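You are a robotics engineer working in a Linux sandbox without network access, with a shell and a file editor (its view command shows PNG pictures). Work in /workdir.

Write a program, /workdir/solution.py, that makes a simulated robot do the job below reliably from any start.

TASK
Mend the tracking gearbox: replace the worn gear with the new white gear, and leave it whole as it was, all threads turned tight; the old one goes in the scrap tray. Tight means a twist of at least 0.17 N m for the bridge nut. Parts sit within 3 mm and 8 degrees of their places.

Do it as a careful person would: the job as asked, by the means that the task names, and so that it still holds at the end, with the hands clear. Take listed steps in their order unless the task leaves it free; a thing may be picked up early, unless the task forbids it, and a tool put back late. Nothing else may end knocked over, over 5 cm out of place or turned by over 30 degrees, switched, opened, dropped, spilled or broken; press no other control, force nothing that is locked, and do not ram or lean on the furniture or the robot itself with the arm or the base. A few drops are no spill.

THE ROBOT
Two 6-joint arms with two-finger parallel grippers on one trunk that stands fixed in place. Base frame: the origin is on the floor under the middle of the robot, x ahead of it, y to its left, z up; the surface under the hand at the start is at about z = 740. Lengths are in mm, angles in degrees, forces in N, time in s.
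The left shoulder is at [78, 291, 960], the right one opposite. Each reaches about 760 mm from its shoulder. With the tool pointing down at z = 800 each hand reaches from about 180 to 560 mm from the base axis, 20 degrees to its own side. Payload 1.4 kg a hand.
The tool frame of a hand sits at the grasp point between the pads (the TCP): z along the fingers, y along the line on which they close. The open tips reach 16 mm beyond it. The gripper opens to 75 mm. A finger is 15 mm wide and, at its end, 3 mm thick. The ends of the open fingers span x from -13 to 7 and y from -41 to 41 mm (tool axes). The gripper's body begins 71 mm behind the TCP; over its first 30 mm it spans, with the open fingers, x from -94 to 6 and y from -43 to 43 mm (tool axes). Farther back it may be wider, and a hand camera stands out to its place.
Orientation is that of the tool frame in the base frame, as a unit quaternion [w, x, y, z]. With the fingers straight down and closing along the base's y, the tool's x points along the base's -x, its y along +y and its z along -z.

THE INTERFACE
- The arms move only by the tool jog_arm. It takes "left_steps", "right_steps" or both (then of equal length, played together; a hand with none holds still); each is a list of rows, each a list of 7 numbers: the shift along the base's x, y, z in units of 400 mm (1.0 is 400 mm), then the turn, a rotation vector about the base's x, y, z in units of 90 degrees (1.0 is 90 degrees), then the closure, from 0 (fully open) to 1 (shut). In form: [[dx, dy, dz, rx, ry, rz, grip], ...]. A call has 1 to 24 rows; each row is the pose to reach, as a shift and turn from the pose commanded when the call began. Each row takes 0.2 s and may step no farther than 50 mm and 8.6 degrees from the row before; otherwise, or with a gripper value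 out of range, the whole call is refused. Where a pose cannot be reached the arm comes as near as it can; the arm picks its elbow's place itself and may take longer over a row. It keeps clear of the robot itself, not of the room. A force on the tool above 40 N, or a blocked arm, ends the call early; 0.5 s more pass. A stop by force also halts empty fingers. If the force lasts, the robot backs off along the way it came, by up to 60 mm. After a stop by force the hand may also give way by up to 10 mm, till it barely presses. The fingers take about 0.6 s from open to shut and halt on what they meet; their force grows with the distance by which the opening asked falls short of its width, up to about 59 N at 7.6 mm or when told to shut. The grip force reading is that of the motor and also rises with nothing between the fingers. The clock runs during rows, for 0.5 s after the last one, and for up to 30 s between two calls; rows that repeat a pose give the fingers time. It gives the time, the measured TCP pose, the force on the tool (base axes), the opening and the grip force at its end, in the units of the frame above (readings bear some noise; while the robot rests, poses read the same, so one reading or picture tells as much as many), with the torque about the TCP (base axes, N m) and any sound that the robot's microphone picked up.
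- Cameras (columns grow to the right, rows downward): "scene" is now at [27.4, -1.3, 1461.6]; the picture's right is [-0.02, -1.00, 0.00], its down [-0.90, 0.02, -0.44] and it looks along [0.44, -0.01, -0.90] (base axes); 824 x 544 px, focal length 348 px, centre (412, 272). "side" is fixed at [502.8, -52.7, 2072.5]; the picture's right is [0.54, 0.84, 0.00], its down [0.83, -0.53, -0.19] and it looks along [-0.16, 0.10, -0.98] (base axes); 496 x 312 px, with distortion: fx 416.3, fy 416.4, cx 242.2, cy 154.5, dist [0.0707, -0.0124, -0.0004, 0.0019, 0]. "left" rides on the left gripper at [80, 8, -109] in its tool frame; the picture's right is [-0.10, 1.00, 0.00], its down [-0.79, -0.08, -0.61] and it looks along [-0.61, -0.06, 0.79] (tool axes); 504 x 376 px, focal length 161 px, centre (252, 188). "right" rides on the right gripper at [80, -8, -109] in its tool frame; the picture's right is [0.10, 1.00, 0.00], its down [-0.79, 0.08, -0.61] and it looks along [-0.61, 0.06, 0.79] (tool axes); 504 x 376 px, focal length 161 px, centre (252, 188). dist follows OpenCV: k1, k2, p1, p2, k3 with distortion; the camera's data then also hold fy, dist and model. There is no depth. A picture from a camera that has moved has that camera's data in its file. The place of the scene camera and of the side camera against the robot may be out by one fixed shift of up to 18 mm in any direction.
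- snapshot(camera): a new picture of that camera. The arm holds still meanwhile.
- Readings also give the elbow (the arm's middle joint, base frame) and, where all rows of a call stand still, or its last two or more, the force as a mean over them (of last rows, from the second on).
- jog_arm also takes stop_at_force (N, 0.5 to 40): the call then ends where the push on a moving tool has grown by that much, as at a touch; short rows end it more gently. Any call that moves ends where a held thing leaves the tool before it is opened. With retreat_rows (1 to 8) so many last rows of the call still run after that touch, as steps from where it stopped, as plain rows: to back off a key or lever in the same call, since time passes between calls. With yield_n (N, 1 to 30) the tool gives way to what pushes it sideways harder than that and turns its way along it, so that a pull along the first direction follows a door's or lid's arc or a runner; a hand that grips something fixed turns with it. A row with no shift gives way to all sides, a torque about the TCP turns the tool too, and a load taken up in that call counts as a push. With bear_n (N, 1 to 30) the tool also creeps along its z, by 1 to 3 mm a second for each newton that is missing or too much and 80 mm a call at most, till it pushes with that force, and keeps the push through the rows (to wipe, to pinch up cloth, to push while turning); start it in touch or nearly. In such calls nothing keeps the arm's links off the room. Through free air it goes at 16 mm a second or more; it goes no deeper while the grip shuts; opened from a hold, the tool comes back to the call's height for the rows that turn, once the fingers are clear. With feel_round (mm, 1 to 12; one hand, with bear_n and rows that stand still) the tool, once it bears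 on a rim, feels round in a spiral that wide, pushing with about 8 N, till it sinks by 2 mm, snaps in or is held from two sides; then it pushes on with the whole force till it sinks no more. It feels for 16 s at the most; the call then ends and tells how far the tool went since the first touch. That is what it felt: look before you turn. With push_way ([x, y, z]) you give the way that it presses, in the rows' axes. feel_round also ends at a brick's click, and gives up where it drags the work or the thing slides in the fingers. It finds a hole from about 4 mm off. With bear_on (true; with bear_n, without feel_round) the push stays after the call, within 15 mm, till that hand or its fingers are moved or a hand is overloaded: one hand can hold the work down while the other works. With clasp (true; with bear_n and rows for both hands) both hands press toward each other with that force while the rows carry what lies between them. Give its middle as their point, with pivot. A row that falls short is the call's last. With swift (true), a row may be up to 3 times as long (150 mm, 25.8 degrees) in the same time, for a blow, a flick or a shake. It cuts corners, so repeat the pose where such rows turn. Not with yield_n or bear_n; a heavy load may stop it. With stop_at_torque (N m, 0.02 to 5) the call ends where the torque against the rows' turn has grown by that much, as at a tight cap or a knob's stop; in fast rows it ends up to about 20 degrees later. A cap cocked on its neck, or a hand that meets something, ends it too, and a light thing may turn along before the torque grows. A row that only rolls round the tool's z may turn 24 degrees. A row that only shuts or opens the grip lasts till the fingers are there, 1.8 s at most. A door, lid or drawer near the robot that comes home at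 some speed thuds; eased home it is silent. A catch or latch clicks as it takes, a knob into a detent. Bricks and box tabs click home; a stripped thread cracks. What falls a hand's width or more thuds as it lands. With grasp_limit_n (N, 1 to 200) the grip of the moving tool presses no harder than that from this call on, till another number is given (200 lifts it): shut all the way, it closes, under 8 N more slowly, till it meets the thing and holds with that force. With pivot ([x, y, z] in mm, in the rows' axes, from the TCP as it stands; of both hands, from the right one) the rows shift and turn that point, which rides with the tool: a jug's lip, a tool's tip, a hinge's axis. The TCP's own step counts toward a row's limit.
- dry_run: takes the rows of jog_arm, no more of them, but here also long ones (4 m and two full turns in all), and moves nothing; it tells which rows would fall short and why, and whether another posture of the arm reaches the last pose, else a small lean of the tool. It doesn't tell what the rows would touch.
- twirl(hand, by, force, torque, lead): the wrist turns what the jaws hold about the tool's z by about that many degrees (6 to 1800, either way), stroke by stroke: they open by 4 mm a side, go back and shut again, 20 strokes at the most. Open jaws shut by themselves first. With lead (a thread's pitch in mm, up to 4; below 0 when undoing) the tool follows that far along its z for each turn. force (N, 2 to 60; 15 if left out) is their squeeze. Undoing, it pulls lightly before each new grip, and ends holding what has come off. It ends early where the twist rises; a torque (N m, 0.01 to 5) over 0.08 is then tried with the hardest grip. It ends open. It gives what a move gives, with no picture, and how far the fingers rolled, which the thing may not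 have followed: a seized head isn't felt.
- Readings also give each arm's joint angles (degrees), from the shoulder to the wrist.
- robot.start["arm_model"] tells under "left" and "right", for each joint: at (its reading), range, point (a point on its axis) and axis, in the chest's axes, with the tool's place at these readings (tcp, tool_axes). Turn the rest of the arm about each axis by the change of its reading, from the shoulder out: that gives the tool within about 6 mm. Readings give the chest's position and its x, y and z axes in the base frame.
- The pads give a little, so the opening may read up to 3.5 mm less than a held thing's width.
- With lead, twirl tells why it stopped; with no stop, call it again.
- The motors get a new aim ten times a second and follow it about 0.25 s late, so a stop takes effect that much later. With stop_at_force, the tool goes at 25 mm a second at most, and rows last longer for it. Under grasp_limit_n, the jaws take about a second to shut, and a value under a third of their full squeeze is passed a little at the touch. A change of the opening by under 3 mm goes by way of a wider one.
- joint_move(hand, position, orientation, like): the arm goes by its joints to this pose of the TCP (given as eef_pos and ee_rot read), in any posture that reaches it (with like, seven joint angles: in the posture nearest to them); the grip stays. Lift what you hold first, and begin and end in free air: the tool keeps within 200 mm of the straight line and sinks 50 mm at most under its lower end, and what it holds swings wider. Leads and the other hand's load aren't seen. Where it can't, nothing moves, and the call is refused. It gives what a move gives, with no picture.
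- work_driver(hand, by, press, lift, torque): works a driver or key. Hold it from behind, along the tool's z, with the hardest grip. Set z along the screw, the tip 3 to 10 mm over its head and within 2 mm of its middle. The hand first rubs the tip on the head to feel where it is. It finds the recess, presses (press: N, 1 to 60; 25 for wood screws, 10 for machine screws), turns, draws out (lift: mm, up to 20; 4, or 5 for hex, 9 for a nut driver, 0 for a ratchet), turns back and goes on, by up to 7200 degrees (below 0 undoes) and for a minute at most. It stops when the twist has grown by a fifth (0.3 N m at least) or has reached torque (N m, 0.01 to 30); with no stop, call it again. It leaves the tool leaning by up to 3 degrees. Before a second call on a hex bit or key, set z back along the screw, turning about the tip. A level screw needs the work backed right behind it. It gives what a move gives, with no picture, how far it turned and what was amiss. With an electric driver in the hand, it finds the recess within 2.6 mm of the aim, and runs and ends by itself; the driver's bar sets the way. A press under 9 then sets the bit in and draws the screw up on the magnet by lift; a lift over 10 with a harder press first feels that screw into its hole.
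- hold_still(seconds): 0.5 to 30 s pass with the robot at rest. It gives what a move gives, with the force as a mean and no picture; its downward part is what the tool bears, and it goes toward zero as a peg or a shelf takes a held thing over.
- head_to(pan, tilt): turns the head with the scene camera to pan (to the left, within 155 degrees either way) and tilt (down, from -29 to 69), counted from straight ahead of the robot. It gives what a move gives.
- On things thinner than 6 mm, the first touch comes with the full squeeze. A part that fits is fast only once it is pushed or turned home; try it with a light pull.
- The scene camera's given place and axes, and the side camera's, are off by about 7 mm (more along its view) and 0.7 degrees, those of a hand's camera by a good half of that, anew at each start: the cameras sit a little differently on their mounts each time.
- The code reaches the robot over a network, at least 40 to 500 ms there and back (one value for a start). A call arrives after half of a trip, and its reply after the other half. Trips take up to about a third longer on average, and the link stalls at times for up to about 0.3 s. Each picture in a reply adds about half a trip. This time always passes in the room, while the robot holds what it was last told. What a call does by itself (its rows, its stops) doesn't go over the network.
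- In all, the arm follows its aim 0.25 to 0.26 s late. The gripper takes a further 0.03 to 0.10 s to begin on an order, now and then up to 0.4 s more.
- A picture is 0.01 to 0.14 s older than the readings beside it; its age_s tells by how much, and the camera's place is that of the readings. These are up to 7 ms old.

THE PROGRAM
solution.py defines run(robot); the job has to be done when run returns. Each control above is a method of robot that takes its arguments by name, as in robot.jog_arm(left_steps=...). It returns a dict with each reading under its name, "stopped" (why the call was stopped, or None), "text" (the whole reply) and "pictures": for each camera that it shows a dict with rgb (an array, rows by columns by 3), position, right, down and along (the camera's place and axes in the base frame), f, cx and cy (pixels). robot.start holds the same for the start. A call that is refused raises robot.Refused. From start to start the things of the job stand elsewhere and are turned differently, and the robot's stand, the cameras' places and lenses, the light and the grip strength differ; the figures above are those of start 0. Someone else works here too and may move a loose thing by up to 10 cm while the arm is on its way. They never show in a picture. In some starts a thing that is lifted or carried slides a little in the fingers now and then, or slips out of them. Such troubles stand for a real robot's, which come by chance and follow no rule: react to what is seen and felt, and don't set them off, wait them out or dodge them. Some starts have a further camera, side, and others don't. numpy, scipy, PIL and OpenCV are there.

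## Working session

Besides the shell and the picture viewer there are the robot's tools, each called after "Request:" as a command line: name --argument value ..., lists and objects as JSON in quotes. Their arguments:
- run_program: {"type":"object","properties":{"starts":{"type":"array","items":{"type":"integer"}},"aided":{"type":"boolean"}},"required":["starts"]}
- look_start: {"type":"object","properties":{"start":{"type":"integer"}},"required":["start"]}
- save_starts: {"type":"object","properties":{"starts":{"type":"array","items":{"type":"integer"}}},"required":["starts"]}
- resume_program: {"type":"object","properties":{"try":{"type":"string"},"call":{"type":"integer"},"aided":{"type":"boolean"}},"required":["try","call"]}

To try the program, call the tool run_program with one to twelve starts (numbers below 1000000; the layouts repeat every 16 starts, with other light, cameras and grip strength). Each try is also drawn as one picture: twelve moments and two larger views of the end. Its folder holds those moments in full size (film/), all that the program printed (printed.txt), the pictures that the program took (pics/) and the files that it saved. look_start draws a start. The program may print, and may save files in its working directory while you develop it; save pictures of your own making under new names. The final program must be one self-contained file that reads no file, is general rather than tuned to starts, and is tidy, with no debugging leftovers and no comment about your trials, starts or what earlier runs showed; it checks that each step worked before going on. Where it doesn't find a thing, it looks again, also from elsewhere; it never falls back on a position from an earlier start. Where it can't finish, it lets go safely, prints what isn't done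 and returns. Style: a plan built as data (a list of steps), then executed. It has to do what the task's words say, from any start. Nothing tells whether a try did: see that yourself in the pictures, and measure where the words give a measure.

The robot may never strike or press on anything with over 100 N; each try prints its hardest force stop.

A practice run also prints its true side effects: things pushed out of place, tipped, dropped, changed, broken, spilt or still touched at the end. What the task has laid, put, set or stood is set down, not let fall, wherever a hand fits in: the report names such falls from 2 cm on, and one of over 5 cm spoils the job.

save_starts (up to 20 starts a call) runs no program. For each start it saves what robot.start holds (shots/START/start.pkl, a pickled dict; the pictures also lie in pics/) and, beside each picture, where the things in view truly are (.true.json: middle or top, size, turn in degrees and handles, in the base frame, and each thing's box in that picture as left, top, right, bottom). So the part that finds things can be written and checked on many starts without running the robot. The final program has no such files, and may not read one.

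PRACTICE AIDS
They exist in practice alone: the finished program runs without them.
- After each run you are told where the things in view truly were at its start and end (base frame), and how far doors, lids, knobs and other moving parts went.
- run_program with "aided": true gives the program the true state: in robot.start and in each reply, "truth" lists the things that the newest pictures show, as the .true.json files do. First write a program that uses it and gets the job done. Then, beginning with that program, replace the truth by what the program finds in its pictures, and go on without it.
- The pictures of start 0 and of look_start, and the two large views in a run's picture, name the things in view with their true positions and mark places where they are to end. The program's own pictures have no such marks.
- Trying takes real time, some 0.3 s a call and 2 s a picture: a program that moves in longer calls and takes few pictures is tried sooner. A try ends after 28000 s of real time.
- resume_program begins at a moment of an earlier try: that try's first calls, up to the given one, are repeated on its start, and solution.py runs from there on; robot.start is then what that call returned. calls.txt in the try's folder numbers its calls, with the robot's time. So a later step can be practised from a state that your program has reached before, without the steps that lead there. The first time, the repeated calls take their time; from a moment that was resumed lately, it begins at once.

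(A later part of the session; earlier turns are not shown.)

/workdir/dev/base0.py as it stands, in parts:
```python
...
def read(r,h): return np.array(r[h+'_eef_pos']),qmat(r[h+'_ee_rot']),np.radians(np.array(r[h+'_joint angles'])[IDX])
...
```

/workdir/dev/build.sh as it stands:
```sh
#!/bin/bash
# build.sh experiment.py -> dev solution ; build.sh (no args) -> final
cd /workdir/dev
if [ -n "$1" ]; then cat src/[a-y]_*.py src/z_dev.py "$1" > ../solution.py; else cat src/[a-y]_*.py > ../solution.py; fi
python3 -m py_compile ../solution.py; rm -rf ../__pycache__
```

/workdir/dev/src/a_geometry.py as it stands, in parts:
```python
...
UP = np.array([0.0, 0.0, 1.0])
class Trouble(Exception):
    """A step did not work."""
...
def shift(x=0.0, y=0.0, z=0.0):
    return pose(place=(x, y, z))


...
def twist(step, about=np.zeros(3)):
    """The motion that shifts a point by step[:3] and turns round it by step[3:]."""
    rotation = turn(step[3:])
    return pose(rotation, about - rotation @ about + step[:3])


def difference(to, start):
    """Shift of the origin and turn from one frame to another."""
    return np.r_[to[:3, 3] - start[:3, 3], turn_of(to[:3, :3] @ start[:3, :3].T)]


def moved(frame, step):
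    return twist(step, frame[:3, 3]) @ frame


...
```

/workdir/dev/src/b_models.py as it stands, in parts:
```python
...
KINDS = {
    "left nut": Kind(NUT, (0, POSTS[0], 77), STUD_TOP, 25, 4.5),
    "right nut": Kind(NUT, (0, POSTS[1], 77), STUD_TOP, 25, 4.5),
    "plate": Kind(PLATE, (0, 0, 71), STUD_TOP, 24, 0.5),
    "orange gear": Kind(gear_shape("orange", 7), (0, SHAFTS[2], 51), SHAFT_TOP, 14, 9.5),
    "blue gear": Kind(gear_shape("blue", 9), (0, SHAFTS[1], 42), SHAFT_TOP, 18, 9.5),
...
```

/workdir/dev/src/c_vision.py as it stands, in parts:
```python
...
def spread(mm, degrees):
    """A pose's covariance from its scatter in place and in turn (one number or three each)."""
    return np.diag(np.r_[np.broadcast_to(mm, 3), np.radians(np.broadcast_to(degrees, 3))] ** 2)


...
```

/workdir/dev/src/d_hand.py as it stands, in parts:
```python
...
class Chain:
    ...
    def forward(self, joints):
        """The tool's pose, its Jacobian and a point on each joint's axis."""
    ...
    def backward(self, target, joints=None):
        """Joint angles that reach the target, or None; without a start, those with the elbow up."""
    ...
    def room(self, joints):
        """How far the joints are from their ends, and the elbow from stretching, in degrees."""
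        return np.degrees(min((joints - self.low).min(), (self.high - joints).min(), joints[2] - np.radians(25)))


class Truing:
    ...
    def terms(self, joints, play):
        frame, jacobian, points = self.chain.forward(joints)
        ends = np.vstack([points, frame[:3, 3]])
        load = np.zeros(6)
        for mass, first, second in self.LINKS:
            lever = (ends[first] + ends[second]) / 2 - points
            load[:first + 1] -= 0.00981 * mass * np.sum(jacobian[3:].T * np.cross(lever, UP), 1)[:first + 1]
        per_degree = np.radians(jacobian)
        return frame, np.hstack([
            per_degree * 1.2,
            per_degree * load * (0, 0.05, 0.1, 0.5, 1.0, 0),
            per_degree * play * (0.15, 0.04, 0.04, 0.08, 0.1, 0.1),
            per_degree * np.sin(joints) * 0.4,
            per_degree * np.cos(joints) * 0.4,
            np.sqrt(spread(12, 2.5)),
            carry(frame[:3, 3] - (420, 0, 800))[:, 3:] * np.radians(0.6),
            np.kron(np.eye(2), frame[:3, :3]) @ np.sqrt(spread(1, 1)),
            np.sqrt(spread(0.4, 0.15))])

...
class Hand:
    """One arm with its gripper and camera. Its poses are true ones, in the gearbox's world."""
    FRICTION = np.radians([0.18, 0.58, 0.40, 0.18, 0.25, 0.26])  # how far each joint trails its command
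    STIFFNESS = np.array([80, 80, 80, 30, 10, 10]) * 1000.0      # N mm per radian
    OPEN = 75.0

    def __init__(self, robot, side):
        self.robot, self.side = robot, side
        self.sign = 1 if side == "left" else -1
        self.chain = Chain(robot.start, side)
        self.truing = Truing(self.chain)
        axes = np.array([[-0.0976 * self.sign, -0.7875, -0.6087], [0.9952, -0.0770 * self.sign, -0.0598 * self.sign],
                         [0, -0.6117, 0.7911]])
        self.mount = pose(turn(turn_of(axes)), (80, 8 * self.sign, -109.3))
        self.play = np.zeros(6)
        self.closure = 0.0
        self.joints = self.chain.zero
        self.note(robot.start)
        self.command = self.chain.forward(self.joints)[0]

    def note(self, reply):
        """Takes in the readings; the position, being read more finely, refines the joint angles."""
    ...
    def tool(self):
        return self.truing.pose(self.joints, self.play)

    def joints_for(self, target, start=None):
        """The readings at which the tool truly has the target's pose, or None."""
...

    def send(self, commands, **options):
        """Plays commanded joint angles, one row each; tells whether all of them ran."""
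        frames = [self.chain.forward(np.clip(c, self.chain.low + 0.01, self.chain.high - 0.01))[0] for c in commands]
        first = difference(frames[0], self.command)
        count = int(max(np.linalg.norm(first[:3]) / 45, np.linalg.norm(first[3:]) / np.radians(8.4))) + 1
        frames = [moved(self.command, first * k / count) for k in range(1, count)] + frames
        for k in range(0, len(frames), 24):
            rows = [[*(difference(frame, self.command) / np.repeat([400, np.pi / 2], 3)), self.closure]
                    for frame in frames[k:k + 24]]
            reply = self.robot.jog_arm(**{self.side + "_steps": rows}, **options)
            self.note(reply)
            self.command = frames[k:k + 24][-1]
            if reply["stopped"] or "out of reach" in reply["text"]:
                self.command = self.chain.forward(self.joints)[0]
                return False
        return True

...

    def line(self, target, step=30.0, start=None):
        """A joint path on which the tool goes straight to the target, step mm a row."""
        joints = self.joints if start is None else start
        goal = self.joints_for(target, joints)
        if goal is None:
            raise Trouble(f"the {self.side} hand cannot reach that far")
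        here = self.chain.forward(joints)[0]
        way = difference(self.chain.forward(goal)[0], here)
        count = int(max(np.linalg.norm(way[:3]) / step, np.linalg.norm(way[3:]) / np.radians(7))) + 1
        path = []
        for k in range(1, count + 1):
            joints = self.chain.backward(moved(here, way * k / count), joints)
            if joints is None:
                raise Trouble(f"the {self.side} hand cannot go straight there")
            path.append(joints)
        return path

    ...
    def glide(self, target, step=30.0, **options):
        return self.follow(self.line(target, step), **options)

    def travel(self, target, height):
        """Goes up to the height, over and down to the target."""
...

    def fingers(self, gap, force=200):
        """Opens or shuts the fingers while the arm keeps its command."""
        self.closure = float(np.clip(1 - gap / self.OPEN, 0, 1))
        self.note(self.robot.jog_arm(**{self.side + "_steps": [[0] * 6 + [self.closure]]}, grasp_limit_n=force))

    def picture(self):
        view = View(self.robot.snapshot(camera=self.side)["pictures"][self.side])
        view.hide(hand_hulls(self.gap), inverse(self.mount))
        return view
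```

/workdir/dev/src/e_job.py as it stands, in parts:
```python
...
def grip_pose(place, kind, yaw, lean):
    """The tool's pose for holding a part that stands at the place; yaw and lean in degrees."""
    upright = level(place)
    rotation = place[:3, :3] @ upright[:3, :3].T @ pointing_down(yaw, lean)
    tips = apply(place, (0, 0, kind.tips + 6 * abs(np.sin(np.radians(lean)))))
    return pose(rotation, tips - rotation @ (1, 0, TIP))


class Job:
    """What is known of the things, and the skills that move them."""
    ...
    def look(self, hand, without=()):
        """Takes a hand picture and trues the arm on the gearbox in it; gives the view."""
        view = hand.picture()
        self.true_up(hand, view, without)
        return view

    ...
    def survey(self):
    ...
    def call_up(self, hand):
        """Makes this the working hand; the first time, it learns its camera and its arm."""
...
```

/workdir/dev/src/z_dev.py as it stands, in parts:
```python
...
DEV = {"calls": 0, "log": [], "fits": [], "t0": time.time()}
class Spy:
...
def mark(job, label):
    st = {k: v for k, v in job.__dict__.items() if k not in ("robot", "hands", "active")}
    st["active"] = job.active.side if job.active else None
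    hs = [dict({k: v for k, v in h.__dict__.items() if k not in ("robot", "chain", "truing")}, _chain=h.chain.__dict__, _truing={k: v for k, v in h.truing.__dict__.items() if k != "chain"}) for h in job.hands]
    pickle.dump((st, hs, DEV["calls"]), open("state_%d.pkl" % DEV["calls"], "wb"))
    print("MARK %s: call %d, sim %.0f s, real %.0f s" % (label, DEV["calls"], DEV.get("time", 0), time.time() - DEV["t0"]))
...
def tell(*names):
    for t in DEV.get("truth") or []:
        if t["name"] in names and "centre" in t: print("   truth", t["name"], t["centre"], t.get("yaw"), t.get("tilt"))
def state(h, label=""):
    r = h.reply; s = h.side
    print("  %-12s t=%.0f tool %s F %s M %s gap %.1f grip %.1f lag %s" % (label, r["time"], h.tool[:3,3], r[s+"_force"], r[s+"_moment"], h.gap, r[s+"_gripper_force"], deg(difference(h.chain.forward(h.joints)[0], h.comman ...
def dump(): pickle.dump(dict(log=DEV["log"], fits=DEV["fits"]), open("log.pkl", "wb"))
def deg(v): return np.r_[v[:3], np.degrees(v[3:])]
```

```bash
cd /workdir/dev && python3 - <<'EOF'
s=open('src/d_hand.py').read()
a=s.index('    def send(self, commands')
b=s.index('    def line(self')
s=s[:a]+'''    def send(self, rows, **options):
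        """Plays rows of (commanded pose, closure); tells whether all of them ran."""
        longest = np.array([45, np.radians(8.4)]) * (3 if options.get("swift") else 1)
        steps, last = [], self.command
        for frame, closure in rows:
            way = difference(frame, last)
            count = int(np.max(np.linalg.norm(way.reshape(2, 3), axis=1) / longest)) + 1
            steps += [(moved(last, way * k / count), closure) for k in range(1, count + 1)]
            last = frame
        for k in range(0, len(steps), 24):
            batch = steps[k:k + 24]
            rows = [[*(difference(frame, self.command) / np.repeat([400, np.pi / 2], 3)), closure]
                    for frame, closure in batch]
            reply = self.robot.jog_arm(**{self.side + "_steps": rows}, **options)
            self.note(reply)
            self.command, self.closure = batch[-1]
            if reply["stopped"] or "out of reach" in reply["text"]:
                self.command, self.landings = self.chain.forward(self.joints)[0], 0
                return False
        return True

    def follow(self, path, touching=False, **options):
        """Takes the joints along a path, leading each by its friction. A number in it sets the fingers' gap.

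        Unless the hand is touching something, where it lands corrects what is known of its command.
        """
        anchor, lead, frame, closure, rows = self.joints, np.zeros(6), self.command, self.closure, []
        for item in path:
            if np.isscalar(item):
                closure = 1 - item / self.OPEN
            else:
                goal, moving = item, np.abs(item - anchor) > np.radians(0.06)
                lead, anchor = np.where(moving, np.sign(item - anchor), lead), np.where(moving, item, anchor)
                frame = self.chain.forward(np.clip(item + lead * self.FRICTION,
                                                   self.chain.low + 0.01, self.chain.high - 0.01))[0]
            rows.append((frame, closure))
        self.play = np.where(lead != 0, lead, self.play)
        done = self.send(rows, **options)
        if done and not touching and lead.any():
            self.landings += 1
            miss = difference(self.chain.forward(self.joints)[0], self.chain.forward(goal)[0])
            self.command = moved(self.command, miss * max(1 / (self.landings + 0.2), 0.25))
        return done

'''+s[b:]
a=s.index('    def fingers(self')
b=s.index('    def picture(self')
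s=s[:a]+'''    def fingers(self, gap, force=200):
        """Opens or shuts the fingers while the arm keeps its command."""
        self.follow([float(gap)], grasp_limit_n=force)

    def orbit(self, start, centre, angles, rises):
        """A joint path on which the tool, from the start pose, is turned round an upright axis and raised."""
        path = [self.joints]
        for angle, rise in zip(angles, np.broadcast_to(rises, len(angles))):
            path.append(self.joints_for(twist(np.r_[0, 0, rise, np.radians(angle) * UP], centre) @ start, path[-1]))
            if path[-1] is None:
                raise Trouble(f"the {self.side} hand cannot turn that far")
        return path[1:]

    def room_at(self, target):
        """How freely the arm takes this pose, in degrees to its nearest limit."""
        error = difference(self.tool, self.chain.forward(self.joints)[0])
        joints = self.chain.backward(moved(target, -error))
        return -1 if joints is None else self.chain.room(joints)

    def bearing(self, point):
        """The direction from the shoulder to a point, in degrees."""
        return np.degrees(np.arctan2(*(point - self.chain.points[0])[1::-1]))

'''+s[b:]
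s=s.replace('''    STIFFNESS = np.array([80, 80, 80, 30, 10, 10]) * 1000.0      # N mm per radian
''','')
s=s.replace("[0.18, 0.58, 0.40, 0.18, 0.25, 0.26]","[0.17, 0.55, 0.45, 0.25, 0.28, 0.26]")
s=s.replace('''        self.closure = 0.0
''','''        self.closure = 0.0
        self.landings = 0
''')
s=s.replace("np.sqrt(spread(12, 2.5))","np.sqrt(spread(18, 2.5))")
open('src/d_hand.py','w').write(s)
EOF
cat > exp/e3.py <<'EOF'
def swing(job, name):
    seat, kind, best = job.seat(name), KINDS[name], None
    for hand in job.hands:
        for lean in (8, 16, 24, 32):
            b = hand.bearing(seat[:3, 3]); ends = []
            for way in (-1, 1):
                reach = -1
                for off in range(0, 101, 10):
                    if hand.room_at(shift(z=12) @ grip_pose(seat, kind, b + way * off, lean)) < 8: break
                    reach = off
                ends.append(b + way * reach)
            score = ends[1] - ends[0] - 2 * lean - 0.1 * np.linalg.norm((seat[:3, 3] - hand.chain.points[0])[:2])
            print("   ", hand.side, lean, np.array(ends), score)
            if best is None or score > best[0]: best = (score, hand, lean, *ends)
    return best[1:]
def run(robot):
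    robot = Spy(robot)
    job = Job(robot); S = int(os.getcwd().split("start")[-1])
    try:
        job.survey()
        name = "right nut"; kind = KINDS[name]
        hand, lean, y0, y1 = swing(job, name); print(hand.side, lean, y0, y1)
        job.call_up(hand)
        seat = job.seat(name); c = seat[:3,3]
        for yaw in (y1, (y0 + y1) / 2, y0):
            t = shift(z=28) @ grip_pose(seat, kind, yaw, lean)
            hand.travel(t, job.gearbox[2,3]+120); print("landed", deg(difference(hand.tool, t)))
            before = hand.tool; job.look(hand); print("look", deg(difference(hand.tool, before)))
        hand.fingers(38)
        g = grip_pose(seat, kind, y0, lean)
        hand.glide(g, 8); print("landed", deg(difference(hand.tool, g)))
        mark(job, "at nut")
        span = y1 - y0; n = int(np.ceil(span / 24)); angles = np.linspace(0, span, n + 1)
        z = 0
        for stroke in range(30):
            path = [] if stroke == 0 else [38.0] + hand.orbit(g, c, angles[::-1], z) + hand.orbit(g, c, [0], z)
            path += [0.0] + hand.orbit(g, c, angles[1:], z + angles[1:] / 360)
            z += span / 360
            hand.follow(path, touching=True, swift=True)
            want = twist(np.r_[0, 0, z, np.radians(span) * UP], c) @ g
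            state(hand, "stroke %d" % stroke); print("      miss", deg(difference(hand.tool, want)))
            z0 = hand.tool[2,3]
            hand.follow(hand.orbit(g, c, [span], z + 8), touching=True); state(hand, "pull")
            print("      rise %.1f" % (hand.tool[2,3] - z0), [(t["centre"], t["yaw"], t["tilt"]) for t in DEV["truth"] if t["name"] == "bridge nut"])
            if hand.tool[2,3] - z0 > 4: break
            hand.follow(hand.orbit(g, c, [span], z), touching=True)
        mark(job, "free")
        hand.glide(shift(z=25) @ hand.tool, 8); hand.picture(); tell("bridge nut")
    finally:
        dump()
EOF
./build.sh exp/e3.py
```

```text
(no output)
```

Request:
run_program --starts '[0,3,5,7]' --aided true

```text
start 0: the program crashed; ended at 39 s after 20 calls; force stops 0; side effects: gear nut1 is still touched; picture: runs/009_start0/film.png
truly, at the start (base frame, mm): white gear middle [291.0, -122.0, 758.0], turned 78.0 degrees; blue gear middle [375.0, 96.0, 800.0], turned -86.0 degrees; orange gear middle [375.0, 59.0, 809.0], turned -86.0 degrees; bridge plate middle [375.0, 110.0, 823.0], turned -90.0 degrees; bridge nut middle [375.0, 215.0, 833.0], turned -90.0 degrees; bridge nut middle [375.0, 5.0, 833.0], turned -90.0 degrees; worn gear middle [375.0, 134.0, 791.0], turned -86.0 degrees; scrap tray top [430.0, -120.0, 753.0], turned -90.0 degrees; gearbox chassis middle [375.0, 110.0, 794.0], turned -90.0 degrees; gearbox board middle [405.0, 110.0, 749.0], turned -90.0 degrees; scrap tray middle [430.0, -120.0, 761.0], turned -90.0 degrees; gearbox leaflet middle [685.0, 117.0, 873.0], turned -89.0 degrees
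truly, at the end (base frame, mm): white gear middle [291.0, -122.0, 758.0], turned 78.0 degrees; blue gear middle [375.0, 96.0, 800.0], turned -86.0 degrees; orange gear middle [375.0, 59.0, 809.0], turned -86.0 degrees; bridge plate middle [375.0, 110.0, 823.0], turned -90.0 degrees; bridge nut middle [375.0, 215.0, 833.0], turned -90.0 degrees; bridge nut middle [375.0, 5.0, 834.0], turned 110.0 degrees; worn gear middle [375.0, 134.0, 791.0], turned -86.0 degrees; scrap tray top [430.0, -120.0, 753.0], turned -90.0 degrees; gearbox chassis middle [375.0, 110.0, 794.0], turned -90.0 degrees; gearbox board middle [405.0, 110.0, 749.0], turned -90.0 degrees; scrap tray middle [430.0, -120.0, 761.0], turned -90.0 degrees; gearbox leaflet middle [685.0, 117.0, 873.0], turned -89.0 degrees; yellow lead middle [563.0, -348.0, 743.0]
    left 8 [-143.98   56.02] 140.0158628738745
    left 16 [-143.98   56.02] 124.01586287387451
    left 24 [-143.98   56.02] 108.01586287387451
    left 32 [-133.98   46.02] 72.01586287387451
    right 8 [-57.06 142.94] 140.76549679911255
    right 16 [-57.06 142.94] 124.76549679911255
    right 24 [-57.06 142.94] 108.76549679911255
    right 32 [-47.06 132.94] 72.76549679911255
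right 8 -57.05562347410757 142.94437652589244
True [  3.93 -17.87   1.86  -0.01   0.02  -0.04]
True [  3.91 -19.9   -0.95  -0.01   0.03  -0.03]
True [  3.28 -16.44   1.78  -0.01   0.01  -0.03]
landed [-0.48 -1.92 -0.58 -0.04  0.1   0.28]
look [ 0.15 -0.51  0.83 -0.11 -0.32 -0.68]
landed [ 1.49  0.78  0.89  0.15 -0.44 -0.  ]
look [-0.6   1.17  0.21  0.14 -0.18 -0.02]
landed [-1.79 -0.9  -2.08 -0.55  0.66 -0.08]
look [ 0.03 -0.22 -0.47 -0.38 -0.29 -0.02]
landed [-0.16  0.53  1.8  -0.01  0.21  0.06]
MARK at nut: call 17, sim 34 s, real 39 s
  stroke 0     t=37 tool [377.1   -6.45 850.27] F [-4.4, -3.2, -2.1] M [0.57, -0.58, -0.06] gap 23.6 grip 59.3 lag [ 2.8  -0.17 -2.91 -0.49 -0.35 -0.24]
      miss [-0.26 -0.34 -1.44 -0.39  0.01  0.2 ]
  pull         t=38 tool [375.69  -5.72 851.25] F [1.7, 0.2, -5.9] M [0.25, -0.38, 0.1] gap 23.6 grip 58.6 lag [ -2.22  -1.82 -14.49  -1.17   0.32   0.5 ]
      rise 1.0 [([375.0, 215.0, 833.0], -90.0, 0), ([375.0, 5.0, 834.0], 110.0, 0)]
Traceback (most recent call last):
  File "solution.py", line 1016, in run
    path = [] if stroke == 0 else [38.0] + hand.orbit(g, c, angles[::-1], z) + hand.orbit(g, c, [0], z)
                                                                               ~~~~~~~~~~^^^^^^^^^^^^^^
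  File "solution.py", line 786, in orbit
    raise Trouble(f"the {self.side} hand cannot turn that far")
<run_path>.Trouble: the right hand cannot turn that far

start 3: the program ran to its end; ended at 154 s after 87 calls; force stops 0; side effects: gear nut1 is still touched; picture: runs/009_start3/film.png
truly, at the start (base frame, mm): white gear middle [390.0, 133.0, 757.0], turned 74.0 degrees; blue gear middle [525.0, 97.0, 800.0], turned -86.0 degrees; orange gear middle [525.0, 59.0, 809.0], turned -86.0 degrees; bridge plate middle [525.0, 110.0, 823.0], turned -90.0 degrees; bridge nut middle [525.0, 215.0, 833.0], turned -90.0 degrees; bridge nut middle [525.0, 5.0, 833.0], turned -90.0 degrees; worn gear middle [525.0, 134.0, 791.0], turned -86.0 degrees; scrap tray top [478.0, -175.0, 753.0], turned -97.0 degrees; gearbox chassis middle [525.0, 110.0, 794.0], turned -90.0 degrees; scrap tray middle [478.0, -175.0, 761.0], turned -97.0 degrees; gearbox board middle [555.0, 110.0, 749.0], turned -90.0 degrees
truly, at the end (base frame, mm): white gear middle [390.0, 133.0, 757.0], turned 74.0 degrees; blue gear middle [525.0, 97.0, 800.0], turned -86.0 degrees; orange gear middle [525.0, 59.0, 809.0], turned -86.0 degrees; bridge plate middle [525.0, 110.0, 823.0], turned -90.0 degrees; bridge nut middle [525.0, 215.0, 833.0], turned -90.0 degrees; bridge nut middle [525.0, 5.0, 866.0], turned 51.0 degrees; worn gear middle [525.0, 134.0, 791.0], turned -86.0 degrees; scrap tray top [478.0, -175.0, 753.0], turned -97.0 degrees; gearbox chassis middle [525.0, 110.0, 794.0], turned -90.0 degrees; gearbox board middle [555.0, 110.0, 749.0], turned -90.0 degrees; scrap tray middle [478.0, -175.0, 761.0], turned -97.0 degrees; gearbox leaflet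 middle [844.0, 126.0, 873.0], turned -86.0 degrees; yellow lead middle [713.0, -348.0, 743.0]
 M [0.03, -0.09, -0.03] gap 23.0 grip 57.1 lag [-0.42 -0.4  -6.12 -0.63  0.36 -0.38]
      rise 1.6 [([525.0, 215.0, 833.0], -90.0, 0), ([525.0, 5.0, 838.0], -87.0, 0)]
  stroke 18    t=129 tool [515.23   1.16 884.4 ] F [-0.3, 0.9, 1.0] M [-0.06, 0.02, -0.09] gap 23.7 grip 57.1 lag [ 0.57 -1.22  5.39 -0.62 -0.82 -0.58]
      miss [ 0.31 -2.16  2.51 -0.35 -0.73 -0.44]
  pull         t=130 tool [516.56   3.1  885.01] F [-0.2, 0.2, -1.5] M [0.02, -0.19, -0.05] gap 23.7 grip 55.9 lag [ 0.75 -1.14 -1.89 -0.3  -0.51 -0.37]
      rise 0.6 [([525.0, 215.0, 833.0], -90.0, 0), ([525.0, 5.0, 839.0], 13.0, 0)]
  stroke 19    t=135 tool [514.55   1.47 884.34] F [-6.1, 7.0, -0.7] M [0.09, 0.19, -0.11] gap 23.7 grip 56.8 lag [-0.4  -0.69  4.54 -0.48 -0.49 -0.88]
      miss [-0.37 -1.85  2.17 -0.29 -0.46 -0.74]
  pull         t=135 tool [514.99   2.14 885.03] F [-1.7, 0.7, -2.7] M [-0.16, -0.17, -0.07] gap 23.7 grip 56.3 lag [-0.73 -2.02 -2.46 -0.49 -0.05 -0.5 ]
      rise 0.7 [([525.0, 215.0, 833.0], -90.0, 0), ([525.0, 5.0, 839.0], 113.0, 0)]
  stroke 20    t=140 tool [516.34   1.93 885.76] F [-6.7, 6.8, -0.2] M [0.06, 0.09, -0.12] gap 23.0 grip 57.1 lag [ 0.7  -1.18  5.79 -0.59 -0.86 -0.74]
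      miss [ 1.42 -1.39  3.31 -0.39 -0.83 -0.48]
  pull         t=141 tool [516.97   2.91 886.27] F [-6.9, 6.4, -3.0] M [0.09, -0.2, -0.05] gap 23.0 grip 57.1 lag [ 1.82 -0.32 -1.15 -0.2  -0.59 -0.31]
      rise 0.5 [([525.0, 215.0, 833.0], -90.0, 0), ([526.0, 5.0, 839.0], -147.0, 0)]
  stroke 21    t=146 tool [516.28   2.1  886.99] F [-5.0, 4.6, -0.3] M [-0.02, 0.03, -0.08] gap 23.7 grip 57.3 lag [ 1.69  0.48  6.82 -0.59 -0.47 -0.39]
      miss [ 1.36 -1.22  4.27 -0.52 -0.33 -0.31]
  pull         t=147 tool [515.38   2.02 890.53] F [-2.7, 2.8, -0.2] M [-0.01, -0.01, -0.03] gap 23.7 grip 57.0 lag [ 0.79 -0.36  2.58 -0.67 -0.26 -0.53]
      rise 3.5 [([525.0, 215.0, 833.0], -90.0, 0), ([525.0, 6.0, 843.0], -47.0, 0)]
  stroke 22    t=151 tool [515.3    1.54 885.81] F [-6.4, 4.5, -1.0] M [-0.04, 0.04, -0.08] gap 23.7 grip 57.4 lag [ 0.38 -0.58  5.21 -0.75 -0.46 -0.48]
      miss [ 0.38 -1.78  2.8  -0.54 -0.44 -0.32]
  pull         t=152 tool [515.48   2.6  890.57] F [-9.0, 7.0, -2.0] M [-0.02, 0.01, -0.08] gap 23.7 grip 56.8 lag [-0.24 -1.51  2.3  -0.5  -0.11 -0.51]
      rise 4.8 [([525.0, 215.0, 833.0], -90.0, 0), ([526.0, 6.0, 844.0], 51.0, 1)]
MARK free: call 85, sim 152 s, real 281 s
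   truth bridge nut [525.0, 215.0, 833.0] -90.0 0
   truth bridge nut [525.0, 5.0, 866.0] 51.0 1

start 5: the program crashed; ended at 38 s after 20 calls; force stops 0; side effects: gear nut1 is still touched; picture: runs/009_start5/film.png
truly, at the start (base frame, mm): white gear middle [470.0, -38.0, 758.0], turned -60.0 degrees; blue gear middle [375.0, -53.0, 800.0], turned -86.0 degrees; orange gear middle [375.0, -91.0, 809.0], turned -86.0 degrees; bridge plate middle [375.0, -40.0, 823.0], turned -90.0 degrees; bridge nut middle [375.0, 65.0, 833.0], turned -90.0 degrees; bridge nut middle [375.0, -145.0, 833.0], turned -90.0 degrees; worn gear middle [375.0, -16.0, 791.0], turned -86.0 degrees; scrap tray top [308.0, -295.0, 753.0], turned 87.0 degrees; gearbox chassis middle [375.0, -40.0, 794.0], turned -90.0 degrees; scrap tray middle [308.0, -295.0, 761.0], turned 87.0 degrees; gearbox board middle [405.0, -40.0, 749.0], turned -90.0 degrees; gearbox leaflet middle [695.0, -46.0, 873.0], turned -93.0 degrees
truly, at the end (base frame, mm): white gear middle [470.0, -38.0, 758.0], turned -60.0 degrees; blue gear middle [375.0, -53.0, 800.0], turned -86.0 degrees; orange gear middle [375.0, -91.0, 809.0], turned -86.0 degrees; bridge plate middle [375.0, -40.0, 823.0], turned -90.0 degrees; bridge nut middle [375.0, 65.0, 833.0], turned -90.0 degrees; bridge nut middle [375.0, -145.0, 834.0], turned 110.0 degrees; worn gear middle [375.0, -16.0, 791.0], turned -86.0 degrees; scrap tray top [308.0, -295.0, 753.0], turned 87.0 degrees; gearbox chassis middle [375.0, -40.0, 794.0], turned -90.0 degrees; gearbox board middle [405.0, -40.0, 749.0], turned -90.0 degrees; scrap tray middle [308.0, -295.0, 761.0], turned 87.0 degrees; gearbox leaflet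 middle [695.0, -46.0, 873.0], turned -93.0 degrees; yellow lead middle [563.0, -498.0, 743.0]
    left 8 [-53.81 -55.81] -72.9563289768245
    left 16 [-53.81 -55.81] -88.9563289768245
    left 24 [-94.81 -14.81] -22.956328976824494
    left 32 [-114.81    5.19] 1.0436710231755058
    right 8 [-74.53 125.47] 148.92126730199902
    right 16 [-74.53 125.47] 132.92126730199902
    right 24 [-74.53 125.47] 116.92126730199902
    right 32 [-64.53 115.47] 80.92126730199902
right 8 -74.5285684386887 125.4714315613113
True [ 1.63 -6.3  13.67 -0.01 -0.01  0.03]
True [ 3.37 -7.53 12.51 -0.02 -0.01  0.02]
True [ 0.74 -5.07 13.84 -0.02 -0.01  0.03]
landed [ 0.52 -0.32  0.21 -0.2   0.44  0.08]
look [ 0.2   0.98  1.15  0.43  0.12 -0.1 ]
landed [-0.44 -0.04 -0.14  0.28  0.09 -0.02]
look [-0.1   0.16 -0.31 -0.09 -0.    0.07]
landed [-3.36 -1.08 -1.59 -0.36  0.81  0.17]
look [-0.02 -0.63 -0.32 -0.17 -0.59  0.02]
landed [ 0.82  0.59  0.4  -0.37  0.22 -0.05]
MARK at nut: call 17, sim 33 s, real 36 s
  stroke 0     t=36 tool [ 377.75 -150.07  861.52] F [-0.5, -0.5, -0.2] M [-0.13, 0.12, -0.09] gap 23.2 grip 59.8 lag [ 3.44 -0.81 -1.8  -0.69 -0.1  -0.53]
      miss [ 0.52 -0.24 -0.45 -0.45  0.14 -0.11]
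  pull         t=37 tool [ 376.55 -150.08  862.03] F [-3.9, -2.4, -8.5] M [-0.08, -0.18, -0.02] gap 23.2 grip 59.9 lag [ -2.87  -2.27 -12.97  -1.24   0.91  -0.14]
      rise 0.5 [([375.0, 65.0, 833.0], -90.0, 0), ([375.0, -145.0, 834.0], 110.0, 0)]
Traceback (most recent call last):
  File "solution.py", line 1016, in run
    path = [] if stroke == 0 else [38.0] + hand.orbit(g, c, angles[::-1], z) + hand.orbit(g, c, [0], z)
                                                                               ~~~~~~~~~~^^^^^^^^^^^^^^
  File "solution.py", line 786, in orbit
    raise Trouble(f"the {self.side} hand cannot turn that far")
<run_path>.Trouble: the right hand cannot turn that far

start 7: the program crashed; ended at 34 s after 20 calls; force stops 0; side effects: gear nut1 is still touched; picture: runs/009_start7/film.png
truly, at the start (base frame, mm): white gear middle [300.0, -59.0, 758.0], turned 24.0 degrees; blue gear middle [425.0, 146.0, 800.0], turned -86.0 degrees; orange gear middle [425.0, 109.0, 809.0], turned -86.0 degrees; bridge plate middle [425.0, 160.0, 823.0], turned -90.0 degrees; bridge nut middle [425.0, 265.0, 833.0], turned -90.0 degrees; bridge nut middle [425.0, 55.0, 833.0], turned -90.0 degrees; worn gear middle [425.0, 184.0, 791.0], turned -86.0 degrees; scrap tray top [480.0, -70.0, 753.0], turned -90.0 degrees; gearbox chassis middle [425.0, 160.0, 794.0], turned -90.0 degrees; gearbox board middle [455.0, 160.0, 749.0], turned -90.0 degrees; scrap tray middle [480.0, -70.0, 761.0], turned -90.0 degrees
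truly, at the end (base frame, mm): white gear middle [300.0, -59.0, 758.0], turned 24.0 degrees; blue gear middle [425.0, 146.0, 800.0], turned -86.0 degrees; orange gear middle [425.0, 109.0, 809.0], turned -86.0 degrees; bridge plate middle [425.0, 160.0, 823.0], turned -90.0 degrees; bridge nut middle [425.0, 265.0, 833.0], turned -90.0 degrees; bridge nut middle [425.0, 55.0, 834.0], turned 110.0 degrees; worn gear middle [425.0, 184.0, 791.0], turned -86.0 degrees; scrap tray top [480.0, -70.0, 753.0], turned -90.0 degrees; gearbox chassis middle [425.0, 160.0, 794.0], turned -90.0 degrees; gearbox board middle [455.0, 160.0, 749.0], turned -90.0 degrees; scrap tray middle [480.0, -70.0, 761.0], turned -90.0 degrees; gearbox leaflet middle [738.0, 163.0, 873.0], turned -93.0 degrees; yellow lead middle [613.0, -298.0, 743.0]
    left 8 [-133.72   66.28] 140.06561093993582
    left 16 [-133.72   66.28] 124.06561093993584
    left 24 [-133.72   66.28] 108.06561093993584
    left 32 [-123.72   56.28] 72.06561093993584
    right 8 [45.26 43.26] -69.02257164864368
    right 16 [-35.74 124.26] 76.97742835135632
    right 24 [-35.74 124.26] 60.97742835135632
    right 32 [-35.74 124.26] 44.97742835135632
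left 8 -133.72243980218292 66.27756019781708
True [ 1.07  3.16 -2.54 -0.    0.   -0.05]
True [ 1.72  1.62 -2.66  0.01 -0.01 -0.05]
True [-0.18  1.92 -2.36  0.    0.   -0.05]
landed [ 1.31  0.05  1.03  0.12 -0.24 -0.19]
look [-1.13  0.15 -1.65  0.42 -0.24 -0.13]
landed [ 2.74 -0.01  0.81 -0.21 -0.48 -0.04]
look [ 0.14  1.53 -0.48  0.19 -0.07  0.21]
landed [-2.32  1.42 -2.88  0.33  0.29 -0.03]
look [ 0.01 -0.34 -1.07 -0.13  0.46  0.33]
landed [ 0.03 -0.09  1.79 -0.07 -0.15 -0.1 ]
MARK at nut: call 17, sim 29 s, real 43 s
  stroke 0     t=32 tool [424.49  55.53 846.05] F [0.2, 0.3, 0.7] M [-0.18, -0.52, -0.05] gap 23.2 grip 54.7 lag [ 0.41 -2.51 -0.4  -0.3   0.25 -0.49]
      miss [-0.49  0.55  1.25  0.05  0.23 -0.09]
  pull         t=33 tool [423.5   54.89 846.89] F [-5.1, 3.7, -5.5] M [-0.23, -0.37, -0.06] gap 23.2 grip 55.5 lag [ -3.93   0.33 -11.86   0.24   1.13  -0.39]
      rise 0.8 [([425.0, 265.0, 833.0], -90.0, 0), ([425.0, 55.0, 834.0], 110.0, 0)]
Traceback (most recent call last):
  File "solution.py", line 1016, in run
    path = [] if stroke == 0 else [38.0] + hand.orbit(g, c, angles[::-1], z) + hand.orbit(g, c, [0], z)
                                                                               ~~~~~~~~~~^^^^^^^^^^^^^^
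  File "solution.py", line 786, in orbit
    raise Trouble(f"the {self.side} hand cannot turn that far")
<run_path>.Trouble: the left hand cannot turn that far
```

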